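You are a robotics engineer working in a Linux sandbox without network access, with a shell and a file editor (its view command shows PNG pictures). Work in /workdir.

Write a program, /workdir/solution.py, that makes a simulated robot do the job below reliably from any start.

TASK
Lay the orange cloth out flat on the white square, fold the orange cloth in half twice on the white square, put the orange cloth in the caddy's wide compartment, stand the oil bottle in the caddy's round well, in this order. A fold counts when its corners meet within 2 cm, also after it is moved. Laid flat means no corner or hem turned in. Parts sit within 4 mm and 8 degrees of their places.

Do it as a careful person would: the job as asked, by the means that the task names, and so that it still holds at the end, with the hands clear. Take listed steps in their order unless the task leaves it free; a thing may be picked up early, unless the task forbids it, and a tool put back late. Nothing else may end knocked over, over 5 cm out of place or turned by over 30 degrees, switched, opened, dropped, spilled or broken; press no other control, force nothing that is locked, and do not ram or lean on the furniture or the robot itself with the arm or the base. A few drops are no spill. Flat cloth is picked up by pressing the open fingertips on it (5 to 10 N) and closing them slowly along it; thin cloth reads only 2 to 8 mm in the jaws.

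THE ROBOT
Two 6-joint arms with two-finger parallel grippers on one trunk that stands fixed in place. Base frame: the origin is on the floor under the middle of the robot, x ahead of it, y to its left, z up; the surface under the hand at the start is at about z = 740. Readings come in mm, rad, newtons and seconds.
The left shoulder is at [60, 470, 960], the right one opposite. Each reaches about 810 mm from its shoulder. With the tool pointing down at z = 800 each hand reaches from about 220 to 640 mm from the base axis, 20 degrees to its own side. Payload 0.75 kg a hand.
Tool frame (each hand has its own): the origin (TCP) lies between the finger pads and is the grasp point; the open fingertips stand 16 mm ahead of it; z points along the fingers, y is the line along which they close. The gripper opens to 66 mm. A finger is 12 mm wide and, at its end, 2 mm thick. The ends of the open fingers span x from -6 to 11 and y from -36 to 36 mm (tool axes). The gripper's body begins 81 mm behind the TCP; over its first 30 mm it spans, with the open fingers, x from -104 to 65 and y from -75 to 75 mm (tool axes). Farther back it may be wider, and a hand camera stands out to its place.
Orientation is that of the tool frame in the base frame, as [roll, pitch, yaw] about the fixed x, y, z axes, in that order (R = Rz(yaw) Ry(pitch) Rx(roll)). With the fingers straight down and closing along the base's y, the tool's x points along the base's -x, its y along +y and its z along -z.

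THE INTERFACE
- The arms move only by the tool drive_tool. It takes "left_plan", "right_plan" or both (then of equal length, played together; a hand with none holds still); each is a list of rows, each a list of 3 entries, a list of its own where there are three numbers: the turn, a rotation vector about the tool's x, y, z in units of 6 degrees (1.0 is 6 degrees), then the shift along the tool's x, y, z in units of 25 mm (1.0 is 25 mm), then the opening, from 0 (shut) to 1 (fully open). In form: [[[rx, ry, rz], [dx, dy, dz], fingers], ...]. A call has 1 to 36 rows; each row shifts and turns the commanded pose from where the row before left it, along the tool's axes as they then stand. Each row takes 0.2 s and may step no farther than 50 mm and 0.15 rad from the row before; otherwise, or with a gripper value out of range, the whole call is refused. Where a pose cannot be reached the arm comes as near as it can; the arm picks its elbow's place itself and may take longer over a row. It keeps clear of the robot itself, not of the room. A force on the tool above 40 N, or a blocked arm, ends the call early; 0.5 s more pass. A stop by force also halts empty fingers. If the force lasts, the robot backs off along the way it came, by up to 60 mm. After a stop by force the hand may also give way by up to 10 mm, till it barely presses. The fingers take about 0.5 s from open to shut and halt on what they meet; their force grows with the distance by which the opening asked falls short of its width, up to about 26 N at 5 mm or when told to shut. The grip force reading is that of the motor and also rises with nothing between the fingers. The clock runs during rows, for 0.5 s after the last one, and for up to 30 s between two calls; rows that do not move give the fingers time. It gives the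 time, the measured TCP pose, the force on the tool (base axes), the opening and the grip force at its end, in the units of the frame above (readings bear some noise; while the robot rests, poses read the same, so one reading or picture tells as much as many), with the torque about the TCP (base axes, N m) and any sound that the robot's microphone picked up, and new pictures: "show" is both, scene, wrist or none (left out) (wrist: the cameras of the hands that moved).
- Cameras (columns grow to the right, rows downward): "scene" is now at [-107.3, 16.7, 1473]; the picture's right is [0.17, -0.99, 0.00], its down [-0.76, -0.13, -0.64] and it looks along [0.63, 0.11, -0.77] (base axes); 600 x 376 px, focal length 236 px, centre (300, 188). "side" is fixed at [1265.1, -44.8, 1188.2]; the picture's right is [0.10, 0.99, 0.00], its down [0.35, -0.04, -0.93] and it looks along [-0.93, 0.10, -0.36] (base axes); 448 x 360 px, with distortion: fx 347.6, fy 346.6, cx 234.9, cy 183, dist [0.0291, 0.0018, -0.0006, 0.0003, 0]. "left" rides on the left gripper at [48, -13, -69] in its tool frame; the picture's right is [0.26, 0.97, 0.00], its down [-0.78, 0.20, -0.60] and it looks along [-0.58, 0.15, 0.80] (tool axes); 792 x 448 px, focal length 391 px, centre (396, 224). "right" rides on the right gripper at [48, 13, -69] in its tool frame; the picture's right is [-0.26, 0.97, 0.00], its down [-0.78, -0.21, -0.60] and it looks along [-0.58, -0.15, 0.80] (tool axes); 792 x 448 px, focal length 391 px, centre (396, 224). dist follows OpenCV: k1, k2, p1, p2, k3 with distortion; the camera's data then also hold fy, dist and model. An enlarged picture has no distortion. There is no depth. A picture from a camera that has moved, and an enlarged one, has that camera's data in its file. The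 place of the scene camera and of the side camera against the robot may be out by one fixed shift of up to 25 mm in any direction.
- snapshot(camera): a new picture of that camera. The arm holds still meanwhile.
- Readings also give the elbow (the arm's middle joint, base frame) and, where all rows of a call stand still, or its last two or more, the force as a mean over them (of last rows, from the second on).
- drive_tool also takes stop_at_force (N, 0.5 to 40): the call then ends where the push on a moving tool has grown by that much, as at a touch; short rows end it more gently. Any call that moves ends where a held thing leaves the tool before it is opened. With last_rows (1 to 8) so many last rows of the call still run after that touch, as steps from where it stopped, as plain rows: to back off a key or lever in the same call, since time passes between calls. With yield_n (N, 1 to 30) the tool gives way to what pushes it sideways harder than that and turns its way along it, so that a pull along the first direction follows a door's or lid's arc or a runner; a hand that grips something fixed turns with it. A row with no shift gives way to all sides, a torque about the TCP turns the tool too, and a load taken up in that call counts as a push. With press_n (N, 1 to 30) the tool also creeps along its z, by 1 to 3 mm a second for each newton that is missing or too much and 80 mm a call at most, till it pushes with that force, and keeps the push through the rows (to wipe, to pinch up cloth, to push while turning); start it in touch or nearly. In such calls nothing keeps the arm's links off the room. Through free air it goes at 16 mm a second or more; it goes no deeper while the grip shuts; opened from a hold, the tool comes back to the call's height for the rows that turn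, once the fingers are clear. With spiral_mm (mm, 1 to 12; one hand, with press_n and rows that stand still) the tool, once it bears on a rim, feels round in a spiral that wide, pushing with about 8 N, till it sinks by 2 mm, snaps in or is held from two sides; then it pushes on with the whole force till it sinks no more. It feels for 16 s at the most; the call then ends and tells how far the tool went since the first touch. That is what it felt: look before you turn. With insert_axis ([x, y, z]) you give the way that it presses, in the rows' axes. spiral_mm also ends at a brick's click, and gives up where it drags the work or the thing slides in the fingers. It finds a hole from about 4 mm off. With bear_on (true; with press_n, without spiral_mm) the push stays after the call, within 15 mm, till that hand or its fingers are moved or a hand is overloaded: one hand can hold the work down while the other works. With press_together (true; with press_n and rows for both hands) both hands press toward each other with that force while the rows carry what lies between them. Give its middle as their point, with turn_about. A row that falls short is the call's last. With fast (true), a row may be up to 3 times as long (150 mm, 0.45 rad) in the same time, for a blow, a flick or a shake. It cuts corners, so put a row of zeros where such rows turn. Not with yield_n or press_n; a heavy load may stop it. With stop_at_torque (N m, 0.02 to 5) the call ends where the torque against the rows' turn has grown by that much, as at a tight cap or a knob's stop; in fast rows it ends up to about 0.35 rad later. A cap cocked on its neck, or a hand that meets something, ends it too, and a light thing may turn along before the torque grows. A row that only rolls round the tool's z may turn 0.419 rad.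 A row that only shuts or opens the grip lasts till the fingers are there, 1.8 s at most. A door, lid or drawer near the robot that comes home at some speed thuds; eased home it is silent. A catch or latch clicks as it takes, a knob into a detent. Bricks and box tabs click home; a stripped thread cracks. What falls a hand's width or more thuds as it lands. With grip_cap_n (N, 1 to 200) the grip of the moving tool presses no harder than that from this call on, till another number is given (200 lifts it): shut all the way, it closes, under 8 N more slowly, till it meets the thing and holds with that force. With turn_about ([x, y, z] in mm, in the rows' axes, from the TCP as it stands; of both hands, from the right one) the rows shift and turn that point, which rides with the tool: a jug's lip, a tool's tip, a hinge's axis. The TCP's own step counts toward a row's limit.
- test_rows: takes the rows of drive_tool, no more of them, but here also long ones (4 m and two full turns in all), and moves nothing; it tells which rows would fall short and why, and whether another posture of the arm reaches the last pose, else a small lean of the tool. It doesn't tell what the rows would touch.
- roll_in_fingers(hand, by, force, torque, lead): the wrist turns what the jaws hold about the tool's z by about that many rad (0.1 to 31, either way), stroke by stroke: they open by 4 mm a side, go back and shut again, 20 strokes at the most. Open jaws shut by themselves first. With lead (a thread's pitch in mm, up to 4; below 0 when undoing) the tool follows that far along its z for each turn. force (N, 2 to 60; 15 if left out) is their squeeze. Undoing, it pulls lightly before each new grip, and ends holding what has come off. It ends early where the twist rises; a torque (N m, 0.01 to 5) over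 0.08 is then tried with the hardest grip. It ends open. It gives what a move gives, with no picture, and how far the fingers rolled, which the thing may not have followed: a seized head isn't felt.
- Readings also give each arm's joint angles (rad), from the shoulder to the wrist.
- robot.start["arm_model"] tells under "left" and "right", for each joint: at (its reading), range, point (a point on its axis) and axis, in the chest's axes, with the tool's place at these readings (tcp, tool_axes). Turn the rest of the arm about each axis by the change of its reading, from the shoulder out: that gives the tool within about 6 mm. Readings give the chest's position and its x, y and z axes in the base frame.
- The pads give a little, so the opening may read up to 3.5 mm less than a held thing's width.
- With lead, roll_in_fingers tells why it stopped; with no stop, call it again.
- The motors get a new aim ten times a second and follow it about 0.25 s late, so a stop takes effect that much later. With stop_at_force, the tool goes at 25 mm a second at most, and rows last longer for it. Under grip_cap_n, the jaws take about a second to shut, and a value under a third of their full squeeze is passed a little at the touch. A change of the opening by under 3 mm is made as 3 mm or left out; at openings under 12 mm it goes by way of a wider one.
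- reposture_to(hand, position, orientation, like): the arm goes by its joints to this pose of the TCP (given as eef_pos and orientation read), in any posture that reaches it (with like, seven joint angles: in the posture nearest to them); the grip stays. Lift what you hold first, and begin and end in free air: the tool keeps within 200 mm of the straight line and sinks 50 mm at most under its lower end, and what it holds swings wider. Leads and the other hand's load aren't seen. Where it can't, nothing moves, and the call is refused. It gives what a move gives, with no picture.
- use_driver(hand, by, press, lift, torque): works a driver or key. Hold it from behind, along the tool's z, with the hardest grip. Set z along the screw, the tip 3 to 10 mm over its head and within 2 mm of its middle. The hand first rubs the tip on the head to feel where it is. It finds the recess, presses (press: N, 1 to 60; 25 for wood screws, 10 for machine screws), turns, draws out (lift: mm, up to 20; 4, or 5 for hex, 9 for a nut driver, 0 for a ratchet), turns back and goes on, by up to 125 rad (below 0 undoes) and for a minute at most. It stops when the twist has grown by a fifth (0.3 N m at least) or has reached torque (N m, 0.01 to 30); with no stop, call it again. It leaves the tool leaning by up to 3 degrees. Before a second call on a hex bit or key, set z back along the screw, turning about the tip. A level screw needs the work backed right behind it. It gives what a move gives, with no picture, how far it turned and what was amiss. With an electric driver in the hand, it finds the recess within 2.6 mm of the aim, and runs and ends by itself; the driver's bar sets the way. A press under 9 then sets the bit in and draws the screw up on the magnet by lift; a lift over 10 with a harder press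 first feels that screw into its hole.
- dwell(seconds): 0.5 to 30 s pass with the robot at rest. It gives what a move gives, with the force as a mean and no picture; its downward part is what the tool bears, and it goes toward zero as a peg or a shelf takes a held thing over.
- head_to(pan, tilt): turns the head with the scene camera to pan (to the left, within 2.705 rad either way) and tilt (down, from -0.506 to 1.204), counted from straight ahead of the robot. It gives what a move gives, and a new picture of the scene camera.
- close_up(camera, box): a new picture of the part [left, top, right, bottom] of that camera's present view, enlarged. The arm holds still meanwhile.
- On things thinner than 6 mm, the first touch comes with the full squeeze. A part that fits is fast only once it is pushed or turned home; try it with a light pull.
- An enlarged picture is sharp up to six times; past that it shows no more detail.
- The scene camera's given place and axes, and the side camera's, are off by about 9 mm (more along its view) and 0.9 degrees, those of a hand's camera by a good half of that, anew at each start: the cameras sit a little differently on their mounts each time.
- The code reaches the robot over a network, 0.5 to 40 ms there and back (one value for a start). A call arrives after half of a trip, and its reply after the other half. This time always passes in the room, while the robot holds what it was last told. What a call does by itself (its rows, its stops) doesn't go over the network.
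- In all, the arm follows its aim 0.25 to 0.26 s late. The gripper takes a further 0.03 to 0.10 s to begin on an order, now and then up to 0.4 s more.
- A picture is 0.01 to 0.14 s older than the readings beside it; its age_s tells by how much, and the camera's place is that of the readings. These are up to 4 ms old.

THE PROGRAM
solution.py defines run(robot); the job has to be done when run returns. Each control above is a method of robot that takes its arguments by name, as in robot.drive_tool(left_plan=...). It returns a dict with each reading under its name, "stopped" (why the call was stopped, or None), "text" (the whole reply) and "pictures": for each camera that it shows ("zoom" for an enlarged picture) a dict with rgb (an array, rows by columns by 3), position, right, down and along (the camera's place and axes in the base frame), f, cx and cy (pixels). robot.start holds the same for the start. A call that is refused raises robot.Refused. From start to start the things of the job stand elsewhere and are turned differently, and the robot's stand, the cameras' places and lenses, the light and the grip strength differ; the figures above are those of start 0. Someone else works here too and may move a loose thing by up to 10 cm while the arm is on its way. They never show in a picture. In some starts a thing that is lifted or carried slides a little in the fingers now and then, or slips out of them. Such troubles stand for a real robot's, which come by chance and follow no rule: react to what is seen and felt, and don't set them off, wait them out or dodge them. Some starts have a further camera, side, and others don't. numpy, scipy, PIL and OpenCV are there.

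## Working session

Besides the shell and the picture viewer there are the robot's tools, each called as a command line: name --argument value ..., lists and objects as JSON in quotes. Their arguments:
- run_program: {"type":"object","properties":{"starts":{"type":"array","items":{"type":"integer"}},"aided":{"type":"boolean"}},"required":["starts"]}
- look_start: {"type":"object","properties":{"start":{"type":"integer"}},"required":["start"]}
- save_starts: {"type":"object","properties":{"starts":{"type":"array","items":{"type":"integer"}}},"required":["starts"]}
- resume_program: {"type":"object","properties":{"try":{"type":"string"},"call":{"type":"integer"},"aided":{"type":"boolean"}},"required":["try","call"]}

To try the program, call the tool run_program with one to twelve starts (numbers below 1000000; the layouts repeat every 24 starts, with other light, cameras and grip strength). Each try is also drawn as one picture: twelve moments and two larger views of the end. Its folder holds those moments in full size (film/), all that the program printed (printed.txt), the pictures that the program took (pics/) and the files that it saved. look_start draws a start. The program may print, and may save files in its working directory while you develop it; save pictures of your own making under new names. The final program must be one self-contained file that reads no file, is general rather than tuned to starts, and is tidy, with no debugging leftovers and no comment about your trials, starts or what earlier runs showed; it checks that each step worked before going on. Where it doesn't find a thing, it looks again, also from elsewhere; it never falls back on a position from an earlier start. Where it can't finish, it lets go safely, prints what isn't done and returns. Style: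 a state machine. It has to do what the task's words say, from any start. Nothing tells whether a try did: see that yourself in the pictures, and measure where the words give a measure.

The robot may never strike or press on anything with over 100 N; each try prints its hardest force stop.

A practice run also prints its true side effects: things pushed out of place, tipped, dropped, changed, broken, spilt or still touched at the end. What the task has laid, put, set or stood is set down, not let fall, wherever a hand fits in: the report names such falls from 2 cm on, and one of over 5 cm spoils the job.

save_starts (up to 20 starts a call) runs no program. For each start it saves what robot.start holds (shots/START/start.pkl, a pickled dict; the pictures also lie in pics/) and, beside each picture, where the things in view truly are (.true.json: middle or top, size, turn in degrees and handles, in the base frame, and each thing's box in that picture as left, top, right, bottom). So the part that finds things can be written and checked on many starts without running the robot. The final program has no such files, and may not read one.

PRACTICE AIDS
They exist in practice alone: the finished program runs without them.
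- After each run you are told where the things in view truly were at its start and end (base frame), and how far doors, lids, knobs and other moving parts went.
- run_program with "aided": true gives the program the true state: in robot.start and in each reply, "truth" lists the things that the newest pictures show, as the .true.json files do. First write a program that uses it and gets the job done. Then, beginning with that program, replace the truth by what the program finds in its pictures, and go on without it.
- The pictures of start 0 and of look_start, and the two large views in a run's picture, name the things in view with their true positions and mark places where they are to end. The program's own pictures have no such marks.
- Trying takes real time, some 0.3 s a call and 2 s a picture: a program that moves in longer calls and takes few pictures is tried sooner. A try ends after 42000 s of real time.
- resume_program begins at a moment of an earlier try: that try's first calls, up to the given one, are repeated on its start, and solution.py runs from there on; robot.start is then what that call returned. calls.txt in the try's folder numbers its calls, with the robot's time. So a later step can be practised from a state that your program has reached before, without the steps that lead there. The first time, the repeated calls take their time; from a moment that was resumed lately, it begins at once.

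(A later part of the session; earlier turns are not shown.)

```bash
cd /workdir; cat src/job_flat.py
```

```text
    # ------------------------------------------------------------ states that lay the cloth flat

    def survey(self):
        """Looks at the free cloth and picks the next step from how open it lies."""
        self.done = [False] * len(self.STEPS)
        self.park(wide=False)
        cloth = self.see_cloth()
        if cloth is None:
            return self.search_cloth
        sheet = Sheet(cloth)
        slack = 1.0 + 0.1 * np.clip(self.spent["lay"] - 4, 0, 4)
        turned_in = sheet.cuts > TURNED_IN * slack
        curled = [k for k in NEAR if sheet.cuts[k] > CURLED * slack ** 2]
        if self.lies_spread():
            rounds, before, self.cuts = self.spent["smooth"], self.cuts, sheet.cuts
            self.flaps = [k for k in range(4) if turned_in[k] and (rounds <= 1 or sheet.cuts[k] < before[k] - 3)
                          or rounds == 0 and (k in FAR or k in curled)]
            if self.flaps and self.spend("smooth", 4):
                return self.smooth_corners
        if not turned_in.any() and not curled and self.lies_open(1.4 * slack):
            if self.lies_open(slack) and self.lies_on_square():
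                self.done[0] = True
                return self.fold_once
            if self.spend("tug", 2):
                return self.tug
        if cloth.area > 0.58 * CLOTH ** 2 and self.spent["hem"] < (6 if cloth.area > 0.85 * CLOTH ** 2 else 3):
            return self.take_hem
        return self.take_tip

    def lies_spread(self):
        """Whether nothing but corners is turned in."""
        sheet = Sheet(self.cloth)
        return self.cloth.area > 0.93 * CLOTH ** 2 and sheet.fill > 0.94 and max(sheet.waviness) < 30

    def lies_open(self, slack):
        """Whether the outline is a full rectangle with straight sides."""
        sheet = Sheet(self.cloth)
        return (self.cloth.area > (1.02 - 0.035 * slack) * CLOTH ** 2 and sheet.fill > 1 - 0.015 * slack
                and max(sheet.waviness) < 9 * slack and abs(sheet.sides[0] - sheet.sides[2]) < 12 * slack)

    def lies_on_square(self):
        return np.abs(self.cloth.points - self.square).max() < SQUARE / 2 + 1 and abs(Sheet(self.cloth).yaw) < 0.13

    def flat_place(self):
        """Where the open cloth is best laid: on the square, as near to the hands' common reach as that allows."""
        return self.square + np.clip([470.0, 0.0] - self.square, [-22, -18], [22, 18])

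    def corner_pinches(self, sheet, pair, insets, opening):
        """For the left and the right corner of a pair, as far as insets names them and the hands reach them."""
        pinches = [Pinch(hand, sheet.corners[k] + insets[k] * sheet.inward[k], sheet.inward[k], opening, partner=sheet.corners[other])
                   for hand, k, other in zip(HANDS, pair, pair[::-1]) if k in insets]
        pinches = [pinch for pinch in pinches if self.on_table(pinch)]
        if pinches:
            self.park([hand for hand in HANDS if hand not in (pinch.hand for pinch in pinches)], wide=False)
        return pinches

    def smooth_corners(self):
        """A corner that has been pinched stays folded over until a finger has pressed it flat."""
        sheet = Sheet(self.cloth)
        insets = {k: max(-3.0, min(2 * sheet.gaps[k] - 42, sheet.gaps[k] - 4)) for k in self.flaps}
        for pair in (NEAR, FAR):
            pinches = self.corner_pinches(sheet, pair, insets, FULL_OPEN)
            if pinches:
                self.handler.smooth(pinches)
        return self.survey

    def slide_to(self, place):
        """Two fingertips near the leading corners slide the open cloth to a place and pull it straight."""
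        sheet = Sheet(self.cloth)
        ahead = 1.0 if place[0] > sheet.middle[0] else -1.0
        for behind, inside in ((32.0, 18.0), (45.0, 15.0), (60.0, 13.0), (80.0, 13.0), (110.0, 13.0)):
            strokes = {}
            for hand, index in zip(HANDS, FAR if ahead > 0 else NEAR):
                inset = np.array([ahead * behind, SIDE[hand] * inside])
                goal = place + np.array([ahead * np.mean(sheet.sides[::2]), SIDE[hand] * (sheet.sides[2 - int(ahead)] + 8)]) / 2
                strokes[hand] = (sheet.corners[index] - turned(inset, sheet.yaw), goal - inset)
            if self.handler.drag(strokes):
                return True
        return False

    def tug(self):
        return self.survey if self.slide_to(self.flat_place()) else self.take_hem

    def take_tip(self):
        """The right hand takes the likeliest corner and draws the cloth out by it."""
        self.park()
        cloth = self.see_cloth()
        if cloth is None:
            return self.search_cloth
        tips = [(corner_odds(self.view, cloth, tip) + self.random.uniform(0.0, 0.3), tip) for tip in cloth.tips]
        tips += [(-9.0, Tip(point, unit(cloth.middle - point))) for point in cloth.points[::20]]
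        choices = []
        for odds, tip in tips:
            pinch = Pinch.at_tip("right", tip, opening=30.0 + 8.0 * min(self.spent["miss"], 2))
            if self.on_table(pinch):
                again = any(norm(tip.place - spot) < 50 for spot in self.just_held)
                choices.append((odds - 0.5 * pinch.tilt - 2.0 * pinch.askew - 2.5 * again, pinch))
        self.just_held, self.spent["hem"] = [], 0
        if not choices:
            return self.fetch
        pinch = max(choices, key=lambda choice: choice[0])[1]
        start = np.array([max(335.0, self.square[0] - 225), min(self.square[1] + 240, 175.0)])
        if self.handler.pinch([pinch]) and self.handler.lay_kite(start, start + 540 * heading(-1.36)):
            self.spent["miss"] = self.spent["tail"] = self.spent["apex"] = 0
            return self.take_tail
        self.spent["miss"] += 1
        self.handler.let_go(["right"])
        return self.take_tip

    def search_cloth(self):
        """Cloth that the scene camera doesn't show on the table is looked for in the caddy, and with the hands' cameras."""
        if not self.spend("search", 4):
            return None
        self.park()
        if self.see_cloth():
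            return self.survey
        spots = covered_floor(self.see_caddy(), self.well, self.caddy_yaw) if self.find_caddy() else []
        if spots:
            return self.bring(Pinch("left", np.mean(spots, 0) - [0, 20], [0, 1], 40.0), 190.0)
        for hand, offset in (("left", (0, 100)), ("right", (-100, -250)), ("right", (100, -350))):
            self.cloth = orange_outline(self.look_down(hand, self.square + offset, 0.0, TABLE + 300, 0.55), self.square)
            self.park([hand])
            if self.cloth:
                return self.fetch
        return None

    def fetch(self):
        """Cloth with no tip in the right hand's reach is taken anywhere by its edge, with either hand."""
        cloth = self.cloth
        pinches = [Pinch(hand, point, cloth.middle - point, 40.0) for point in cloth.points[::10] for hand in HANDS]
        pinches = [pinch for pinch in pinches if self.on_table(pinch)]
        if not pinches or not self.spend("fetch", 4):
            return None
        return self.bring(min(pinches, key=lambda pinch: pinch.tilt + pinch.askew + abs(pinch.middle[1]) / 500), 40.0)

    def bring(self, pinch, height):
        """Takes the cloth by this pinch to where both hands reach it."""
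        if pinch.stance and self.handler.pinch([pinch]):
            self.arms.move({pinch.hand: [(raised(pinch.middle, TABLE + height),), (np.array([400.0, -60.0, TABLE + height]),)]})
        self.handler.let_go([pinch.hand])
        return self.take_tip

    def drop_anchor(self):
        self.just_held = [self.arms.pose("right")[0][:2]]
        self.handler.let_go(list(self.handler.held) or ["right"])
        return self.take_tip

    def take_tail(self):
        """The left hand takes the hem near the far end; stretched between the hands, the cloth hangs as a triangle."""
        cloth = self.see_cloth()
        if cloth is None:
            return self.drop_anchor
        anchor = self.arms.pose("right")[0][:2]
        reaches = np.linalg.norm(cloth.points - anchor, axis=1)
        index = int(np.argmax(reaches))
        tail, choices = cloth.points[index], []
        for way in (1, -1):
            steps = int(np.clip(cloth.edge_from(index, way)[2] - 26, 46, 80) / Outline.STEP)
            before, spot, after = cloth.points[(index + way * steps + np.array([-9, 0, 9])) % len(reaches)]
            pinch = Pinch.along_hem("left", spot, way * (after - before), turned(after - before, np.pi / 2), 9.0, 36.0)
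            spread = abs(cross2(unit(spot - tail), unit(anchor - tail)))
            if self.on_table(pinch) and spread > 0.4:
                choices.append((min(spread, 0.75) + steps / 100 - 0.2 * pinch.tilt, pinch))
        if not choices or reaches.max() < 352 - 14 * min(self.spent["short"], 3):
            self.spent["short"] += 1
            return self.drop_anchor
        if not self.handler.pinch([max(choices, key=lambda choice: choice[0])[1]]):
            self.handler.let_go(["left"])
            self.park(["left"])
            return self.take_tail if self.spend("tail", 3) else self.drop_anchor
        span = norm(self.arms.pose("left")[0][:2] - anchor) + 5
        start = np.array([max(275.0, self.square[0] - 275), min(self.square[1] + 185, 175.0) - span / 2])
        if not self.handler.lay(start, start + [335, 0], 240.0, span):
            self.handler.let_go(HANDS)
            return self.survey
        self.handler.let_go(["left"])
        return self.take_apex

    def take_apex(self):
        """The triangle's apex is a neighbour of the held corner; by these two the cloth hangs open."""
        self.park(["left"], wide=False)
        cloth = self.see_cloth()
        if cloth is None or not self.handler.holds("right"):
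            return self.drop_anchor
        anchor = self.arms.pose("right")[0][:2]
        apex = cloth.farthest(cloth.points @ heading(np.pi + 0.25))
        pinch = Pinch.at_tip("left", apex, anchor)
        if not (self.on_table(pinch) and 205 < norm(apex.place - anchor) < 335):
            return self.drop_anchor
        if not self.handler.pinch([pinch]):
            self.handler.let_go(["left"])
            return self.take_apex if self.spend("apex", 3) else self.drop_anchor
        return self.lay_toward

    def take_hem(self):
        """Both hands take the two soundest neighbouring corners of the roughly spread cloth, to turn it over by them.

        What was tucked under then lies on top. Corners that have been held stay curled up a little. That does no harm
        at the far hem, which is folded inside, so the last lay is one away from the robot, by the near corners.
        """
        sheet, choices = Sheet(self.cloth), []
        is_spread = self.lies_spread()
        tips = sheet.tips
        if is_spread:
            tips = [Tip(corner + gap * inward, inward) if cut > TURNED_IN else tip
                    for tip, corner, inward, gap, cut in zip(tips, sheet.corners, sheet.inward, sheet.gaps, sheet.cuts)]
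        flaws = 6.0 * np.maximum(sheet.skews - 0.06, 0.0) + np.clip(sheet.cuts - TURNED_IN, 0.0, 9.0) / 3
        for pair, liking in ((NEAR, 0.7 * is_spread), (FAR, 0.0), ((2, 3), -0.4), ((0, 1), -0.4)):
            left, right = (tips[k] for k in pair)
            line = left.place - right.place
            pinches = [Pinch.at_tip("left", left, right.place), Pinch.at_tip("right", right, left.place)]
            clean = left.cornerness + right.cornerness
            if (all(map(self.on_table, pinches)) and 205 < norm(line) < 335 and unit(line)[1] > -0.25
                    and (clean > 1.2 or self.cloth.area > 0.75 * CLOTH ** 2)):
                again = sum(norm(tip.place - spot) < 60 for tip in (left, right) for spot in self.just_held)
                value = liking - flaws[list(pair)].sum() - max(280 - norm(line), 0) / 20 - sum(0.2 * p.tilt + p.askew for p in pinches)
                if not is_spread:
                    value += 0.3 * clean - 0.2 * again + self.random.uniform(0, 0.4)
                choices.append((value, pair, pinches))
        if not choices:
            return self.take_tip
        self.spent["hem"] += 1
        _, pair, pinches = max(choices, key=lambda choice: choice[0])
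        if not self.handler.pinch(pinches):
            self.handler.let_go(HANDS)
            return self.survey
        return self.lay_toward if pair == FAR else self.lay_away

    def held_span(self):
        """How far apart the hands have to be to stretch the hem between them."""
        span = norm(self.arms.pose("left")[0] - self.arms.pose("right")[0])
        return span + np.clip(276 - span, 3, 16)

    def farthest(self, reach):
        """How far ahead both hands get with the held hem, when each stays within this reach of its shoulder."""
        aside = SHOULDER["left"][1] + abs(self.flat_place()[1]) - self.held_span() / 2
        return SHOULDER["left"][0] + np.sqrt(reach ** 2 - aside ** 2)

    def lay_toward(self):
        end = max(np.clip(self.square[0] - 155, 287.0, 315.0), self.square[0] - TABLE_FRONT + 35)
        return self.lay_open(min(end + 375, self.farthest(745.0)), end)

    def lay_away(self):
        nearest = max(STAND_FRONT + 30, self.square[0] - TABLE_FRONT - 20)
        end = min(max(self.flat_place()[0] + CLOTH / 2, nearest + 345), self.farthest(705.0))
        return self.lay_open(max(end - 375, nearest), end)

    def lay_open(self, start, end):
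        """Hung by two corners, the cloth falls open; it is laid down so that the free hem trails."""
        y = self.flat_place()[1]
        laid = self.handler.lay(np.array([start, y]), np.array([end, y]), 288.0, self.held_span(), by_corners=True)
        self.just_held = [self.arms.pose(hand)[0][:2] for hand in HANDS]
        if laid:
            self.handler.slip_off(HANDS)
        else:
            self.handler.let_go(HANDS)
        self.spent["lay"] += 1
        self.spent["tug"] = self.spent["smooth"] = 0
        return self.survey
```

```bash
cd /workdir; cat src/base.py src/handling.py src/grip.py
```

```text
"""Lay a cloth flat, fold it twice, put it in a caddy and stand a bottle in the caddy's well.

Lengths are in mm and angles in rad, in the base frame. A pose is (tip, axes): the point between
the fingertips and the tool's axes as columns.
"""
import collections
import copy
import re

import cv2
import numpy as np
from scipy import ndimage, optimize
from scipy.spatial.transform import Rotation

HANDS = ("left", "right")
SIDE = {"left": 1.0, "right": -1.0}
OTHER = {"left": "right", "right": "left"}
SHOULDER = {hand: np.array([60.0, 470.0 * SIDE[hand], 960.0]) for hand in HANDS}
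UPPER_ARM, FOREARM, WRIST_TO_TIP, TCP_TO_TIP = 305.9, 300.0, 216.0, 16.0
WRIST_REACH, TIP_REACH = 586.0, 772.0
LOWEST_ELBOW = (302.0, 47.0)
FRICTION = np.array([1.5, 3.3, 5.9, 3.2, 2.8, 3.1]) / 1000
LOADED_FRICTION = np.array([0.0, 9.7, 0.0, 0.0, 0.0, 0.0]) / 1000
SAG = np.array([0.0, 20.2, 12.9, 0.0, 0.0, 0.0]) / 1000
COMPLIANCE = np.array([0.0, 2.2, 3.0, 0.0, 12.0, 0.0]) / 1e6  # rad per N mm
REVERSAL = np.array([1.0, 3.0, 3.0, 3.0, 3.0, 3.0]) / 1000
FULL_OPEN = 66.0
FINGER_CORNERS = np.array([[8.3, -33.8, 0.0], [8.3, 33.8, 0.0]])
STAND_FRONT, STAND_TOP = 208.0, 833.0
UP = np.array([0.0, 0.0, 1.0])

TABLE = 740.0
TABLE_FRONT, TABLE_RIGHT = 300.0, 550.0  # from the middle of the white square
SQUARE = 380.0
CLOTH = 300.0
CADDY_TOP, CADDY_FLOOR = TABLE + 40.0, TABLE + 6.0
COMPARTMENT = np.array([196.0, 190.0])
WELL, WELL_TO_COMPARTMENT = 41.5, 126.5
BOTTLE, BOTTLE_HEIGHT, CAP, CAP_HEIGHT = 40.0, 114.0, 23.5, 16.0


# ---------------------------------------------------------------- geometry

def norm(v):
    return float(np.linalg.norm(v))


def unit(v):
    return np.asarray(v, float) / (norm(v) + 1e-12)


def heading(angle):
    return np.array([np.cos(angle), np.sin(angle)])


def bearing(v):
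    return float(np.arctan2(v[1], v[0]))


def wrapped(angle, period=2 * np.pi):
    return (angle + period / 2) % period - period / 2


def cross2(a, b):
    return a[..., 0] * b[..., 1] - a[..., 1] * b[..., 0]


def turned(points, angle):
    c, s = np.cos(angle), np.sin(angle)
    return np.asarray(points, float) @ np.array([[c, s], [-s, c]])


def raised(points, z):
    points = np.asarray(points, float)[..., :2]
    return np.concatenate([points, np.full_like(points[..., :1], z)], -1)


def rectangle(middle, size, yaw=0.0):
    return middle[:2] + turned(np.array([[-0.5, -0.5], [0.5, -0.5], [0.5, 0.5], [-0.5, 0.5]]) * size, yaw)


def spin(vector):
    return cv2.Rodrigues(np.asarray(vector, float))[0]


def attitude(yaw=0.0, tilt=0.0):
    """Tool axes with the fingers down, leaning by tilt toward the heading yaw; the jaws close level."""
    return spin(UP * yaw) @ spin([0.0, -tilt, 0.0]) @ np.diag([-1.0, 1.0, -1.0])


# ---------------------------------------------------------------- the arms

def radial(hand, point):
    return bearing(np.asarray(point)[:2] - SHOULDER[hand][:2])


def extension(hand, tip, axes):
    """How far the arm is stretched; low poses count for more, since the elbow stays above the shoulder."""
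    wrist = tip - WRIST_TO_TIP * axes[:, 2] - SHOULDER[hand]
    from_elbow = np.hypot(max(norm(wrist[:2]) - LOWEST_ELBOW[0], 0.0), min(wrist[2] - LOWEST_ELBOW[1], 0.0))
    return max(norm(wrist), WRIST_REACH + from_elbow - (FOREARM - 8.0))


def joint_lines(hand, tip, axes):
    """A point on each joint's axis, and the axis, with the elbow up."""
    shoulder, wrist = SHOULDER[hand], tip - WRIST_TO_TIP * axes[:, 2]
    along, length = unit(wrist - shoulder), norm(wrist - shoulder)
    across = unit(np.cross(UP, along))
    foot = (UPPER_ARM ** 2 - FOREARM ** 2 + length ** 2) / (2 * length)
    elbow = shoulder + foot * along + np.sqrt(max(UPPER_ARM ** 2 - foot ** 2, 0.0)) * np.cross(along, across)
    forearm = unit(wrist - elbow)
    return ([shoulder, shoulder, elbow, wrist, wrist, wrist],
            [UP, across, across, forearm, unit(np.cross(forearm, axes[:, 2])), axes[:, 2]])


def wrist_bend(hand, tip, axes):
    """How far the tool is bent from the forearm's line, below zero if upward; at zero the wrist locks."""
    _, lines = joint_lines(hand, tip, axes)
    normal = np.cross(lines[3], axes[:, 2])
    return float(np.sign(normal @ lines[1]) * np.arctan2(norm(normal), lines[3] @ axes[:, 2]))


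def wrist_roll(hand, tip, axes):
    """The angle of the last joint, which can't pass half a turn."""
    bend = joint_lines(hand, tip, axes)[1][4]
    return float(np.arctan2(np.cross(axes[:, 1], bend) @ axes[:, 2], bend @ axes[:, 1]))


def swing_and_twist(hand, before, after):
    """The swing of the tool's z and the twist about it from one pose to another, the way round that the wrist can go."""
    normal = np.cross(before[1][:, 2], after[1][:, 2])
    swing = unit(normal) * np.arctan2(norm(normal), before[1][:, 2] @ after[1][:, 2])
    swung = spin(swing) @ before[1]
    twist = bearing(swung.T @ after[1][:, 0])
    roll = wrist_roll(hand, *before)
    roll += wrapped(wrist_roll(hand, after[0], swung) - roll) - twist
    return swing, twist + 2 * np.pi * np.round(roll / (2 * np.pi))


def displaced(lines, offsets, tip, axes):
    """The pose after each joint has turned by its offset."""
    for point, axis, angle in list(zip(*lines, offsets))[::-1]:
        turn = spin(axis * angle)
        tip, axes = point + turn @ (tip - point), turn @ axes
    return tip, axes


def within_reach(hand, tip, axes):
    """The axes, leant away from the shoulder or toward it just as far as the arm needs."""
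    across = raised(heading(radial(hand, tip) + np.pi / 2), 0.0)
    for _ in range(180):
        if extension(hand, tip, axes) <= WRIST_REACH:
            break
        axes = spin(-0.01 * across) @ axes
    for _ in range(90):
        back = spin(0.01 * across) @ axes
        if wrist_bend(hand, tip, axes) >= 0.3 or extension(hand, tip, back) > WRIST_REACH:
            break
        axes = back
    return axes


def lean_from(partner, place, yaw):
    """The tilt that keeps a hand's body clear of the other hand."""
    if partner is None:
        return 0.0
    toward = partner[:2] - place[:2]
    return float(heading(yaw) @ unit(toward) * np.interp(norm(toward), [220.0, 310.0], [0.45, 0.0]))


def level_attitude(hand, tip, yaw, partner=None):
    """The most upright (yaw, tilt) with level jaws, as near to yaw as the arm reaches; or None."""
    outward = radial(hand, tip)
    wanted = wrapped(yaw - outward, np.pi)
    for share in np.linspace(1.0, 0.0, 11):
        swing = wanted * share
        for tilt in np.arange(max(0.0, lean_from(partner, tip, outward + swing)), 0.81, 0.02):
            if extension(hand, tip, attitude(outward + swing, tilt)) <= WRIST_REACH - 3:
                if abs(np.sin(swing)) * np.sin(tilt) < 0.3:
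                    return outward + swing, tilt
                break
    return None


def joint_turns(lines, before, after):
    """How far each joint turns on a short way between two poses."""
    effect = np.array([np.append(np.cross(axis, after[0] - point), 200 * axis) for point, axis in zip(*lines)]).T
    change = np.append(after[0] - before[0], 200 * Rotation.from_matrix(after[1] @ before[1].T).as_rotvec())
    return np.linalg.solve(effect.T @ effect + 25 * np.eye(6), effect.T @ change)


def levers(lines, place):
    """For each joint, the lever of a downward force at this place."""
    return np.array([axis @ np.cross(place - point, -UP) for point, axis in zip(*lines)])


def joint_lag(lines, tip, axes, trend, push):
    """How far each joint rests from its command: by weight, by friction against its trend (-1 to 1) and by a push down."""
    load = levers(lines, tip - 120 * axes[:, 2]) / 500
    return SAG * load - trend * (FRICTION + LOADED_FRICTION * load) - push * COMPLIANCE * levers(lines, tip)


class Arms:
    """Drives both hands to true poses, allowing for the joints' offsets, sag and friction."""

    def __init__(self, robot):
        self.robot = robot
        self.last = robot.start
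        self.offsets = {hand: np.zeros(6) for hand in HANDS}
        self.trend = {hand: np.zeros(6) for hand in HANDS}
        self.opening = {hand: self.width(hand) if self.width(hand) > 12 else 0.0 for hand in HANDS}
        self.sent, self.aims = {}, {}
        for hand in HANDS:
            self.take_over(hand)

    def take_over(self, hand):
        """Rows are relative to the robot's own command; this makes that command known, as after a stop."""
        tip, axes = self.pose(hand)
        self.trend[hand] = np.zeros(6)
        for retreat in (0.0, 20.0):
            self.aims[hand] = tip + retreat * unit(SHOULDER[hand] - tip), axes
            self.sent[hand] = sent_tip, sent_axes = self.command(hand, self.aims[hand], self.trend[hand], 0.0)
            try:
                self.last = self.robot.reposture_to(
                    hand=hand, position=(sent_tip - TCP_TO_TIP * sent_axes[:, 2]).tolist(),
                    orientation=Rotation.from_matrix(sent_axes).as_euler("xyz").tolist(), like=self.last[hand + "_joint angles"])
                return
            except self.robot.Refused:
                continue
        self.sent[hand], self.aims[hand] = self.reading(hand), self.pose(hand)

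    def command(self, hand, pose, trend, push):
        """What the robot has to be told for the tool to come to rest in this true pose."""
        lines = joint_lines(hand, *pose)
        return displaced(lines, -self.offsets[hand] - joint_lag(lines, *pose, trend, push), *pose)

    def reading(self, hand):
        axes = Rotation.from_euler("xyz", self.last[hand + "_orientation"]).as_matrix()
        return np.array(self.last[hand + "_eef_pos"]) + TCP_TO_TIP * axes[:, 2], axes

    def pose(self, hand):
        reading = self.reading(hand)
        return displaced(joint_lines(hand, *reading), self.offsets[hand], *reading)

    def aim(self, hand):
        return self.aims[hand]

    def miss(self, hand):
        return self.pose(hand)[0] - self.aims[hand][0]

    def width(self, hand):
        return self.last[hand + "_grip_width"]

    def rows(self, hand, track):
        """The rows for a track, the command and trend that they end with, and whether they fell behind."""
        rows, behind = [], False
        (tip, axes), before, trend = self.sent[hand], self.aims[hand], self.trend[hand]
        for *wanted, opening, push in track:
            lines = joint_lines(hand, *wanted)
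            trend = np.clip(trend + joint_turns(lines, before, wanted) / REVERSAL, -1, 1)
            if push:
                trend[1:3] = np.sign(levers(lines, wanted[0])[1:3])
            new_tip, new_axes = self.command(hand, wanted, trend, push)
            shift = axes.T @ (new_tip - TCP_TO_TIP * new_axes[:, 2] - tip + TCP_TO_TIP * axes[:, 2])
            turn = Rotation.from_matrix(axes.T @ new_axes).as_rotvec()
            behind = norm(shift) > 50.0 or norm(turn) > 0.152
            shift = shift * min(1.0, 49.5 / (norm(shift) + 1e-9)) * (norm(shift) > 0.02)
            turn = turn * min(1.0, 0.148 / (norm(turn) + 1e-9)) * (norm(turn) > 1e-4)
            rows.append([(np.degrees(turn) / 6).tolist(), (shift / 25).tolist(),
                         float(np.clip(opening / FULL_OPEN, 0, 1))])
            new_axes = axes @ spin(turn)
            tip, axes = tip + axes @ shift + TCP_TO_TIP * (new_axes[:, 2] - axes[:, 2]), new_axes
            before = wanted
        return rows, (tip, axes), trend, behind

    def play(self, tracks, through_slips=True, **options):
        """Plays a (tip, axes, opening, downward push) for each row and hand. False if something cut it short.

        Thin cloth that settles in the jaws reads like a slip, so the caller checks whether it is really gone.
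        """
        count = len(next(iter(tracks.values())))
        first, spare = 0, 3
        while first < count:
            plans = {hand: self.rows(hand, track[first:first + 36]) for hand, track in tracks.items()}
            if spare and count - first < 36 and any(plan[3] for plan in plans.values()):
                tracks = {hand: track + track[-1:] for hand, track in tracks.items()}
                count, spare = count + 1, spare - 1
                continue
            self.last = self.robot.drive_tool(**{hand + "_plan": plans[hand][0] for hand in plans}, **options)
            stopped = self.last["stopped"] or ""
            cut = bool(stopped) or "out of reach" in self.last["text"]
            for hand, (rows, end, trend, _) in plans.items():
                self.sent[hand], self.trend[hand], self.opening[hand] = end, trend, rows[-1][2] * FULL_OPEN
                self.aims[hand] = tracks[hand][first + len(rows) - 1][:2]
            for hand in HANDS if cut else ():
                self.take_over(hand)
            slip = re.search(r"row (\d+).*left the tool", stopped)
            if cut and not (slip and through_slips):
                return False
            first += int(slip.group(1)) if slip else 36
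        return True

    def move(self, paths, speed=220.0, push=0.0, **options):
        """Moves hands together through equally many waypoints (tip, axes, opening); None keeps a value."""
        now = {hand: (*self.aim(hand), self.opening[hand]) for hand in paths}
        tracks = {hand: [] for hand in paths}
        for points in zip(*paths.values()):
            goals, turns, count = {}, {}, 1.0
            for hand, point in zip(paths, points):
                tip, axes, opening = (old if new is None else new
                                      for old, new in zip(now[hand], (*point, None, None)))
                tip = tip - unit(tip - SHOULDER[hand]) * max(0.0, norm(tip - SHOULDER[hand]) - TIP_REACH)
                goals[hand] = (tip, within_reach(hand, tip, axes), opening)
                turns[hand] = swing_and_twist(hand, now[hand][:2], goals[hand][:2])
                count = max(count, norm(tip - now[hand][0]) / (0.2 * speed), norm(np.append(*turns[hand])) / 0.135)
            for share in np.linspace(0, 1, int(np.ceil(count - 1e-6)) + 1)[1:]:
                for hand in paths:
                    tip = now[hand][0] + share * (goals[hand][0] - now[hand][0])
                    swing, twist = turns[hand]
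                    axes = within_reach(hand, tip, spin(share * swing) @ now[hand][1] @ spin(share * twist * UP))
                    opening = goals[hand][2]
                    if opening > 12:
                        opening = max(12.0, now[hand][2] + share * (opening - now[hand][2]))
                    tracks[hand].append((tip, axes, opening, push))
            now = goals
        return self.play(tracks, **options)

    def rest(self, hands, rows=1, **options):
        return self.play({hand: [(*self.aim(hand), self.opening[hand], 0.0)] * rows for hand in hands}, **options)


# ---------------------------------------------------------------- handling cloth

PRESS = 9.0  # newtons
SCOOP_LEAN = 0.75
CREEP = 1.4 * UP  # a row that doesn't move at all would wait for the fingers


class Pinch:
    """Where a hand is to pinch: the outer finger's spot, the way from it to the inner finger, and the opening.
< truncated lines 341-386 >
...d(self, angle):
        """The axes with the outer finger raised by this angle."""
        return spin(angle * raised(turned(self.line, np.pi / 2), 0.0)) @ self.axes

    def widen(self, more):
        self.opening += more
        if not self.centred:
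            self.middle = self.middle + self.line * (more / 2 + 3.0)


def leant(axes, toward, angle):
    """The axes with the fingers swung toward a level direction."""
    return spin(angle * np.cross(-UP, raised(unit(toward[:2]), 0.0))) @ axes


def touch_height(axes):
    return TABLE + 0.5 + 9.0 * norm(axes[:2, 2])


class Handler:
    """The hands' moves with the cloth."""

    def __init__(self, arms):
        self.arms = arms
        self.held = {}

    def holds(self, *hands):
        return all(hand in self.held and 0.7 < self.arms.width(hand) < 14 for hand in hands)

    def hover(self, spots):
        """Steers the tips till they stand right above their spots. Gives the aims that this took."""
        aims = dict(spots)
        for _ in range(3):
            self.arms.move({hand: [(aim + 7 * UP,)] for hand, aim in aims.items()}, speed=60)
            off = {hand: raised(self.arms.pose(hand)[0] - spot, 0.0) for hand, spot in spots.items()}
            if max(map(norm, off.values())) < 0.9:
                break
            aims = {hand: aims[hand] - 0.8 * np.clip(off[hand], -6, 6) for hand in spots}
        return aims

    def press_on(self, spots):
        """From just above, sets each tip on its spot and presses. Gives the poses that keep up the push."""
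        arms = self.arms
        arms.play({hand: [(spot + height * UP, arms.aim(hand)[1], arms.opening[hand], push)
                          for height, push in ((4.0, 0.0), (0.5, 0.0), (0.0, PRESS))] for hand, spot in spots.items()})
        return {hand: (raised(spot, arms.pose(hand)[0][2] - 0.5), arms.aim(hand)[1]) for hand, spot in spots.items()}

    def shut_on(self, pinches):
        spots = {p.hand: p.touch() for p in pinches}
        poses, tracks = self.press_on(self.hover(spots) if pinches[0].centred else spots), {}
        for p in pinches:
            tip, axes = poses[p.hand]
            slide = 0.0 if p.centred else p.sign / 2
            tracks[p.hand] = [(tip + slide * (p.opening - width) * axes[:, 1] + CREEP * (0.5 - row % 2), axes, width, PRESS)
                              for row, width in enumerate((*np.linspace(p.opening, 13.0, 6)[1:], 0.0, 0.0), 1)]
            self.held[p.hand] = p
        self.arms.play(tracks)

    def pinch(self, pinches):
        """Presses the open fingertips on the cloth and shuts them. True if every hand then holds some."""
        arms = self.arms
        if not arms.move({p.hand: [(p.touch() + 80 * UP, p.axes, p.opening),
                                   (p.touch() + 40 * UP,), (p.touch() + 12 * UP,)] for p in pinches}):
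            return False
        self.shut_on(pinches)
        missed = [p for p in pinches if arms.width(p.hand) < p.thickness]
        if missed:
            for p in missed:
                p.widen(10.0)
            arms.move({p.hand: [(arms.aim(p.hand)[0] + UP, None, 20.0), (arms.aim(p.hand)[0] + 2 * UP, None, p.opening),
                                (arms.aim(p.hand)[0] + 20 * UP,), (p.touch() + 16 * UP,)] for p in missed})
            self.shut_on(missed)
        return self.holds(*(p.hand for p in pinches))

    def let_go(self, hands, sweep=(0.0, 0.0), floor=TABLE):
        """Opens the jaws close above the floor and lifts them; a sweep lays over the flap that stood in them."""
        arms, paths = self.arms, {}
        high = [hand for hand in hands if self.holds(hand) and arms.aim(hand)[0][2] > floor + 25]
        for nearer in (0.0, 0.2, 0.2) if high else ():
            places = {hand: arms.aim(hand)[0] + nearer * (SHOULDER[hand] - arms.aim(hand)[0]) for hand in high}
            if arms.move({hand: [(raised(place, floor + 18),)] for hand, place in places.items()}, speed=120):
                break
        for hand in hands:
            tip = arms.aim(hand)[0]
            away = tip + raised(sweep, 0.0)
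            paths[hand] = [(tip + CREEP, None, 16.0), (tip, None, 16.0 if any(sweep) else 36.0),
                           (tip + CREEP,), (away,), (away + 45 * UP,)]
            self.held.pop(hand, None)
        arms.move(paths, speed=110)

    def drag(self, strokes):
        """Presses the fingertips on the cloth and slides it: (from, to) for each hand. False if out of reach."""
        stances = {hand: level_attitude(hand, raised(max(ends, key=lambda p: norm(p - SHOULDER[hand][:2])), TABLE),
                                        radial(hand, ends[1]), strokes[OTHER[hand]][1]) for hand, ends in strokes.items()}
        if not all(stances.values()):
            return False
        arms = self.arms
        axes = {hand: attitude(*stance) for hand, stance in stances.items()}
        spots = {hand: raised(strokes[hand][0], touch_height(axes[hand])) for hand in strokes}
        if not arms.move({hand: [(spot + 70 * UP, axes[hand], 16.0), (spot + 12 * UP,)] for hand, spot in spots.items()}):
            return False
        poses = self.press_on(spots)
        lags = {hand: np.zeros(2) for hand in strokes}
        longest = max(norm(end - start) for start, end in strokes.values())
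        for share in (min(1.0, 14.0 / longest), min(1.0, 30.0 / longest), 1.0):
            places = {hand: start + share * (end - start) for hand, (start, end) in strokes.items()}
            if not arms.move({hand: [(raised(places[hand] - lags[hand], poses[hand][0][2]),)] for hand in strokes}, 70, PRESS):
                break
            lags = {hand: np.clip(arms.miss(hand)[:2], -12, 12) for hand in strokes}
        arms.move({hand: [(arms.aim(hand)[0] + 45 * UP,)] for hand in strokes}, speed=110)
        return True

    def stroke(self, pinches, steps):
        """The inner finger pins the cloth while the outer one goes through (opening, height above the cloth) steps."""
        arms = self.arms

        def pose(p, pin, width, lift):
            return pin + raised(-p.line * width / 2, lift / 2), p.rolled(lift / width), width

        pins = {p.hand: p.touch() + raised(p.line * p.opening / 2, 0.0) for p in pinches}
        starts = {p.hand: pose(p, pins[p.hand], *steps[0]) for p in pinches}
        if not arms.move({hand: [(tip + 70 * UP, axes, width), (tip + 35 * UP,), (tip + 12 * UP,)]
                          for hand, (tip, axes, width) in starts.items()}):
            return
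        pressed = self.press_on({hand: start[0] for hand, start in starts.items()})
        arms.play({p.hand: [(*pose(p, pins[p.hand] + pressed[p.hand][0] - starts[p.hand][0], *step), PRESS)
                            for step in steps[1:]] for p in pinches})
        arms.move({p.hand: [(arms.aim(p.hand)[0] + 50 * UP,)] for p in pinches}, speed=130)

    def smooth(self, pinches):
        """A pinch backward: the outer finger skims over the corner and unfolds what lies on top of it."""
        self.stroke(pinches, list(zip(np.linspace(13.0, FULL_OPEN, 9), np.linspace(2.6, 0.8, 9))))

    def slip_off(self, hands):
        """Opens the leaning jaws and draws them back off the cloth."""
        paths = {}
        for hand in hands:
            tip, axes = self.arms.aim(hand)
            paths[hand] = [(tip + CREEP, None, 16.0), (tip, None, 26.0), (tip - 25 * axes[:, 2], None, 30.0),
                           (tip - 40 * axes[:, 2] + 25 * UP,)]
            self.held.pop(hand, None)
        self.arms.move(paths, speed=110)

    @staticmethod
    def trail(length, travel, slack=20.0, last=6.0):
        """(distance, height) of a hand that lays hanging cloth down: level at first, so that its end trails."""
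        laid = min(25 + slack, 0.3 * length)
        return [(0.0, length + slack), (travel - length + laid - 10, length - laid), (travel - 25, last + 12), (travel, last)]

    def lay_kite(self, start, end):
        """Hangs the cloth from the right hand and draws it out on the table. True if the hand still holds it."""
        arms = self.arms
        tip, upright = arms.aim("right")[0], attitude(bearing(end - start) + np.pi / 2)
        arms.move({"right": [(raised(tip[:2] + 25 * self.held["right"].line, TABLE + 90),)]})
        if self.holds("right"):
            arms.move({"right": [(raised((tip[:2] + start) / 2, TABLE + 380), upright), (raised(start, TABLE + 445), upright)]})
            self.put_down({"right": [(raised(start + gone * unit(end - start), TABLE + height), upright)
                                     for gone, height in self.trail(392.0, norm(end - start), 32.0, 14.0)]})
        return self.holds("right")

    def put_down(self, paths, speed=200.0):
        self.arms.move(paths, speed=speed)

    def lay(self, start, end, length, span, ease=16.0, by_corners=False):
        """Both hands lift the cloth till it hangs by this length, stretch it across the way and lay it from start to end.

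        Jaws that hold corners turn with them, which keeps the hem between them from rolling over, and end leaning.
        True if both hands still hold the cloth.
        """
        arms = self.arms
        tips = {hand: arms.pose(hand)[0][:2] for hand in HANDS}
        middle, line = (tips["left"] + tips["right"]) / 2, tips["left"] - tips["right"]
        turn = wrapped(np.pi / 2 - bearing(line))
        yaws = {hand: radial(hand, tips[hand]) + wrapped(bearing(arms.aim(hand)[1][:2, 1]) - np.pi / 2 - radial(hand, tips[hand]))
                for hand in HANDS}
        way = np.sign(end[0] - start[0])
        twists = {hand: by_corners * (0.7 * way * SIDE[hand] - wrapped(yaws[hand] - bearing(line), np.pi)) for hand in HANDS}

        def waypoint(hand, place, height, share, width, twisted=0.0):
            half = SIDE[hand] * width / 2 * heading(bearing(line) + share * turn)
            tip = raised(place + half, TABLE + height)
            yaw = yaws[hand] + share * turn + twisted * twists[hand]
            yaw = np.clip(yaw, radial(hand, tip) - 2.6, radial(hand, tip) + 2.6)
            return tip, attitude(yaw, lean_from(place - half, tip, yaw))

        arms.move({hand: [(raised(tips[hand] - SIDE[hand] * ease / 2 * unit(line), TABLE + 45),)] for hand in HANDS})
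        if not self.holds(*HANDS):
            return False
        lift, down = {}, {}
        for hand in HANDS:
            lift[hand] = [waypoint(hand, middle + share * (start - middle), np.interp(share, [0.0, 0.8], [90.0, length + 35]),
                                   share, norm(line) - ease, share / 2) for share in np.linspace(0, 1, 6)]
            lift[hand].append(waypoint(hand, start, length + 35, 1.0, span, 0.5))
            down[hand] = [waypoint(hand, start + gone * unit(end - start), height, 1.0, span, twisted)
                          for (gone, height), twisted in zip(self.trail(length, norm(end - start)), (0.5, 0.7, 1.0, 1.0))]
            tip, axes = down[hand][-1]
            yaw = bearing(axes[:2, 1]) - np.pi / 2
            if extension(hand, tip, axes) > WRIST_REACH:
                stance = level_attitude(hand, raised(tip, TABLE), yaw)
                if stance:
                    axes = attitude(*stance) @ spin(np.pi * UP * (abs(wrapped(stance[0] - yaw)) > np.pi / 2))
            down[hand][-2:] = [(tip + 9 * norm(axes[:2, 2]) * UP, axes) for tip, _ in down[hand][-2:]]
            if by_corners:
                inward = heading(-SIDE[hand] * (2.2 if way > 0 else 0.6))
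                down[hand][-2:] = [(tip + raised([-way * back, 0], up), leant(axes, inward, lean))
                                   for (tip, axes), back, up, lean in zip(down[hand][-2:], (35, 14), (55, 26), (0.55, 0.7))]
        arms.move(lift)
        self.put_down(down)
        return self.holds(*HANDS)

    def fan(self, target):
        """The left hand carries its end of a strip's spine over to the other end, and lets go there.

        It first peels the strip back along the diagonal, then circles the spine's middle, so the flap is never slack.
        At last the fingers lean toward the flap, so that its two layers lie as they will once they are free.
        """
        arms = self.arms
        start = arms.pose("left")[0][:2]
        along = unit(target - start)
        across = turned(along, np.pi / 2)
        pivot = (start + target) / 2 - 17 * across
        yaw = wrapped(bearing(arms.aim("left")[1][:2, 1]) - np.pi / 2)

        def mirrored(angle, height, share=1.0, lean=0.0):
            normal = turned(along, angle)
            tip = raised(start + 2 * share * normal * ((pivot - start) @ normal), TABLE + height)
            for part in np.linspace(1, 0, 11):
                axes = leant(attitude(yaw - share * (np.pi - 2 * angle)), turned(across, 2 * angle), part * lean)
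                if -within_reach("left", tip, axes)[2, 2] > np.cos(0.87):
                    break
            return tip, axes

        peel = [mirrored(np.pi / 4, height, share) for share, height in ((0.15, 35.0), (0.5, 75.0), (1.0, 40.0))]
        circle = [mirrored(np.pi / 4 * left, np.interp(left, [0.0, 0.15, 0.7, 1.0], [15.0, 35.0, 35.0, 40.0]),
                           lean=np.interp(left, [0.5, 1.0], [0.7, 0.0])) for left in np.linspace(1, 0, 9)[1:]]
        arms.move({"left": peel + circle}, speed=110)
        self.slip_off(["left"])

    def scoop(self, place, inward, depth, opening=34.0):
        """The left hand leans till its lower finger slides under a fold, and shuts on all its layers. True if it holds them."""
        arms = self.arms
        axes = leant(attitude(bearing(inward) + np.pi / 2), inward, SCOOP_LEAN)
        axes = within_reach("left", raised(place, TABLE + 12), axes)
        to_middle = axes[:, 1] * np.sign(axes[2, 1]) * opening / 2

        def tip(gone, height):
            return raised(place + gone * inward, TABLE + 1.6 + height) + to_middle

        if not arms.move({"left": [(tip(-30, 110), axes, opening), (tip(-30, 70),), (tip(-22, 25),), (tip(-18, 10),)]}):
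            return False
        level = (self.press_on({"left": tip(-16, 0)})["left"][0] - tip(-16, 0))[2]
        arms.move({"left": [(tip(-16, level + 0.5),), (tip(depth, level),)]}, speed=45)
        arms.play({"left": [(tip(depth, level) + CREEP * (row % 2), axes, width, 0.0)
                            for row, width in enumerate((opening - 7, opening - 14, 13.0, 0.0, 0.0), 1)]})
        self.held["left"] = None
        return self.holds("left") and arms.width("left") > 3.3


class BottleGrip:
    """Where the bottle's foot is in the tool frame, and how the hand's camera corrects the well's place."""

    def __init__(self, offset, tilt, well_error):
        self.offset, self.tilt, self.well_error = offset, tilt, well_error

    def foot(self, tip, axes):
        return tip + axes @ self.offset

    def pose(self, foot, lean):
        axes = attitude(radial("left", foot), self.tilt + lean)
        return foot - axes @ self.offset, axes
```

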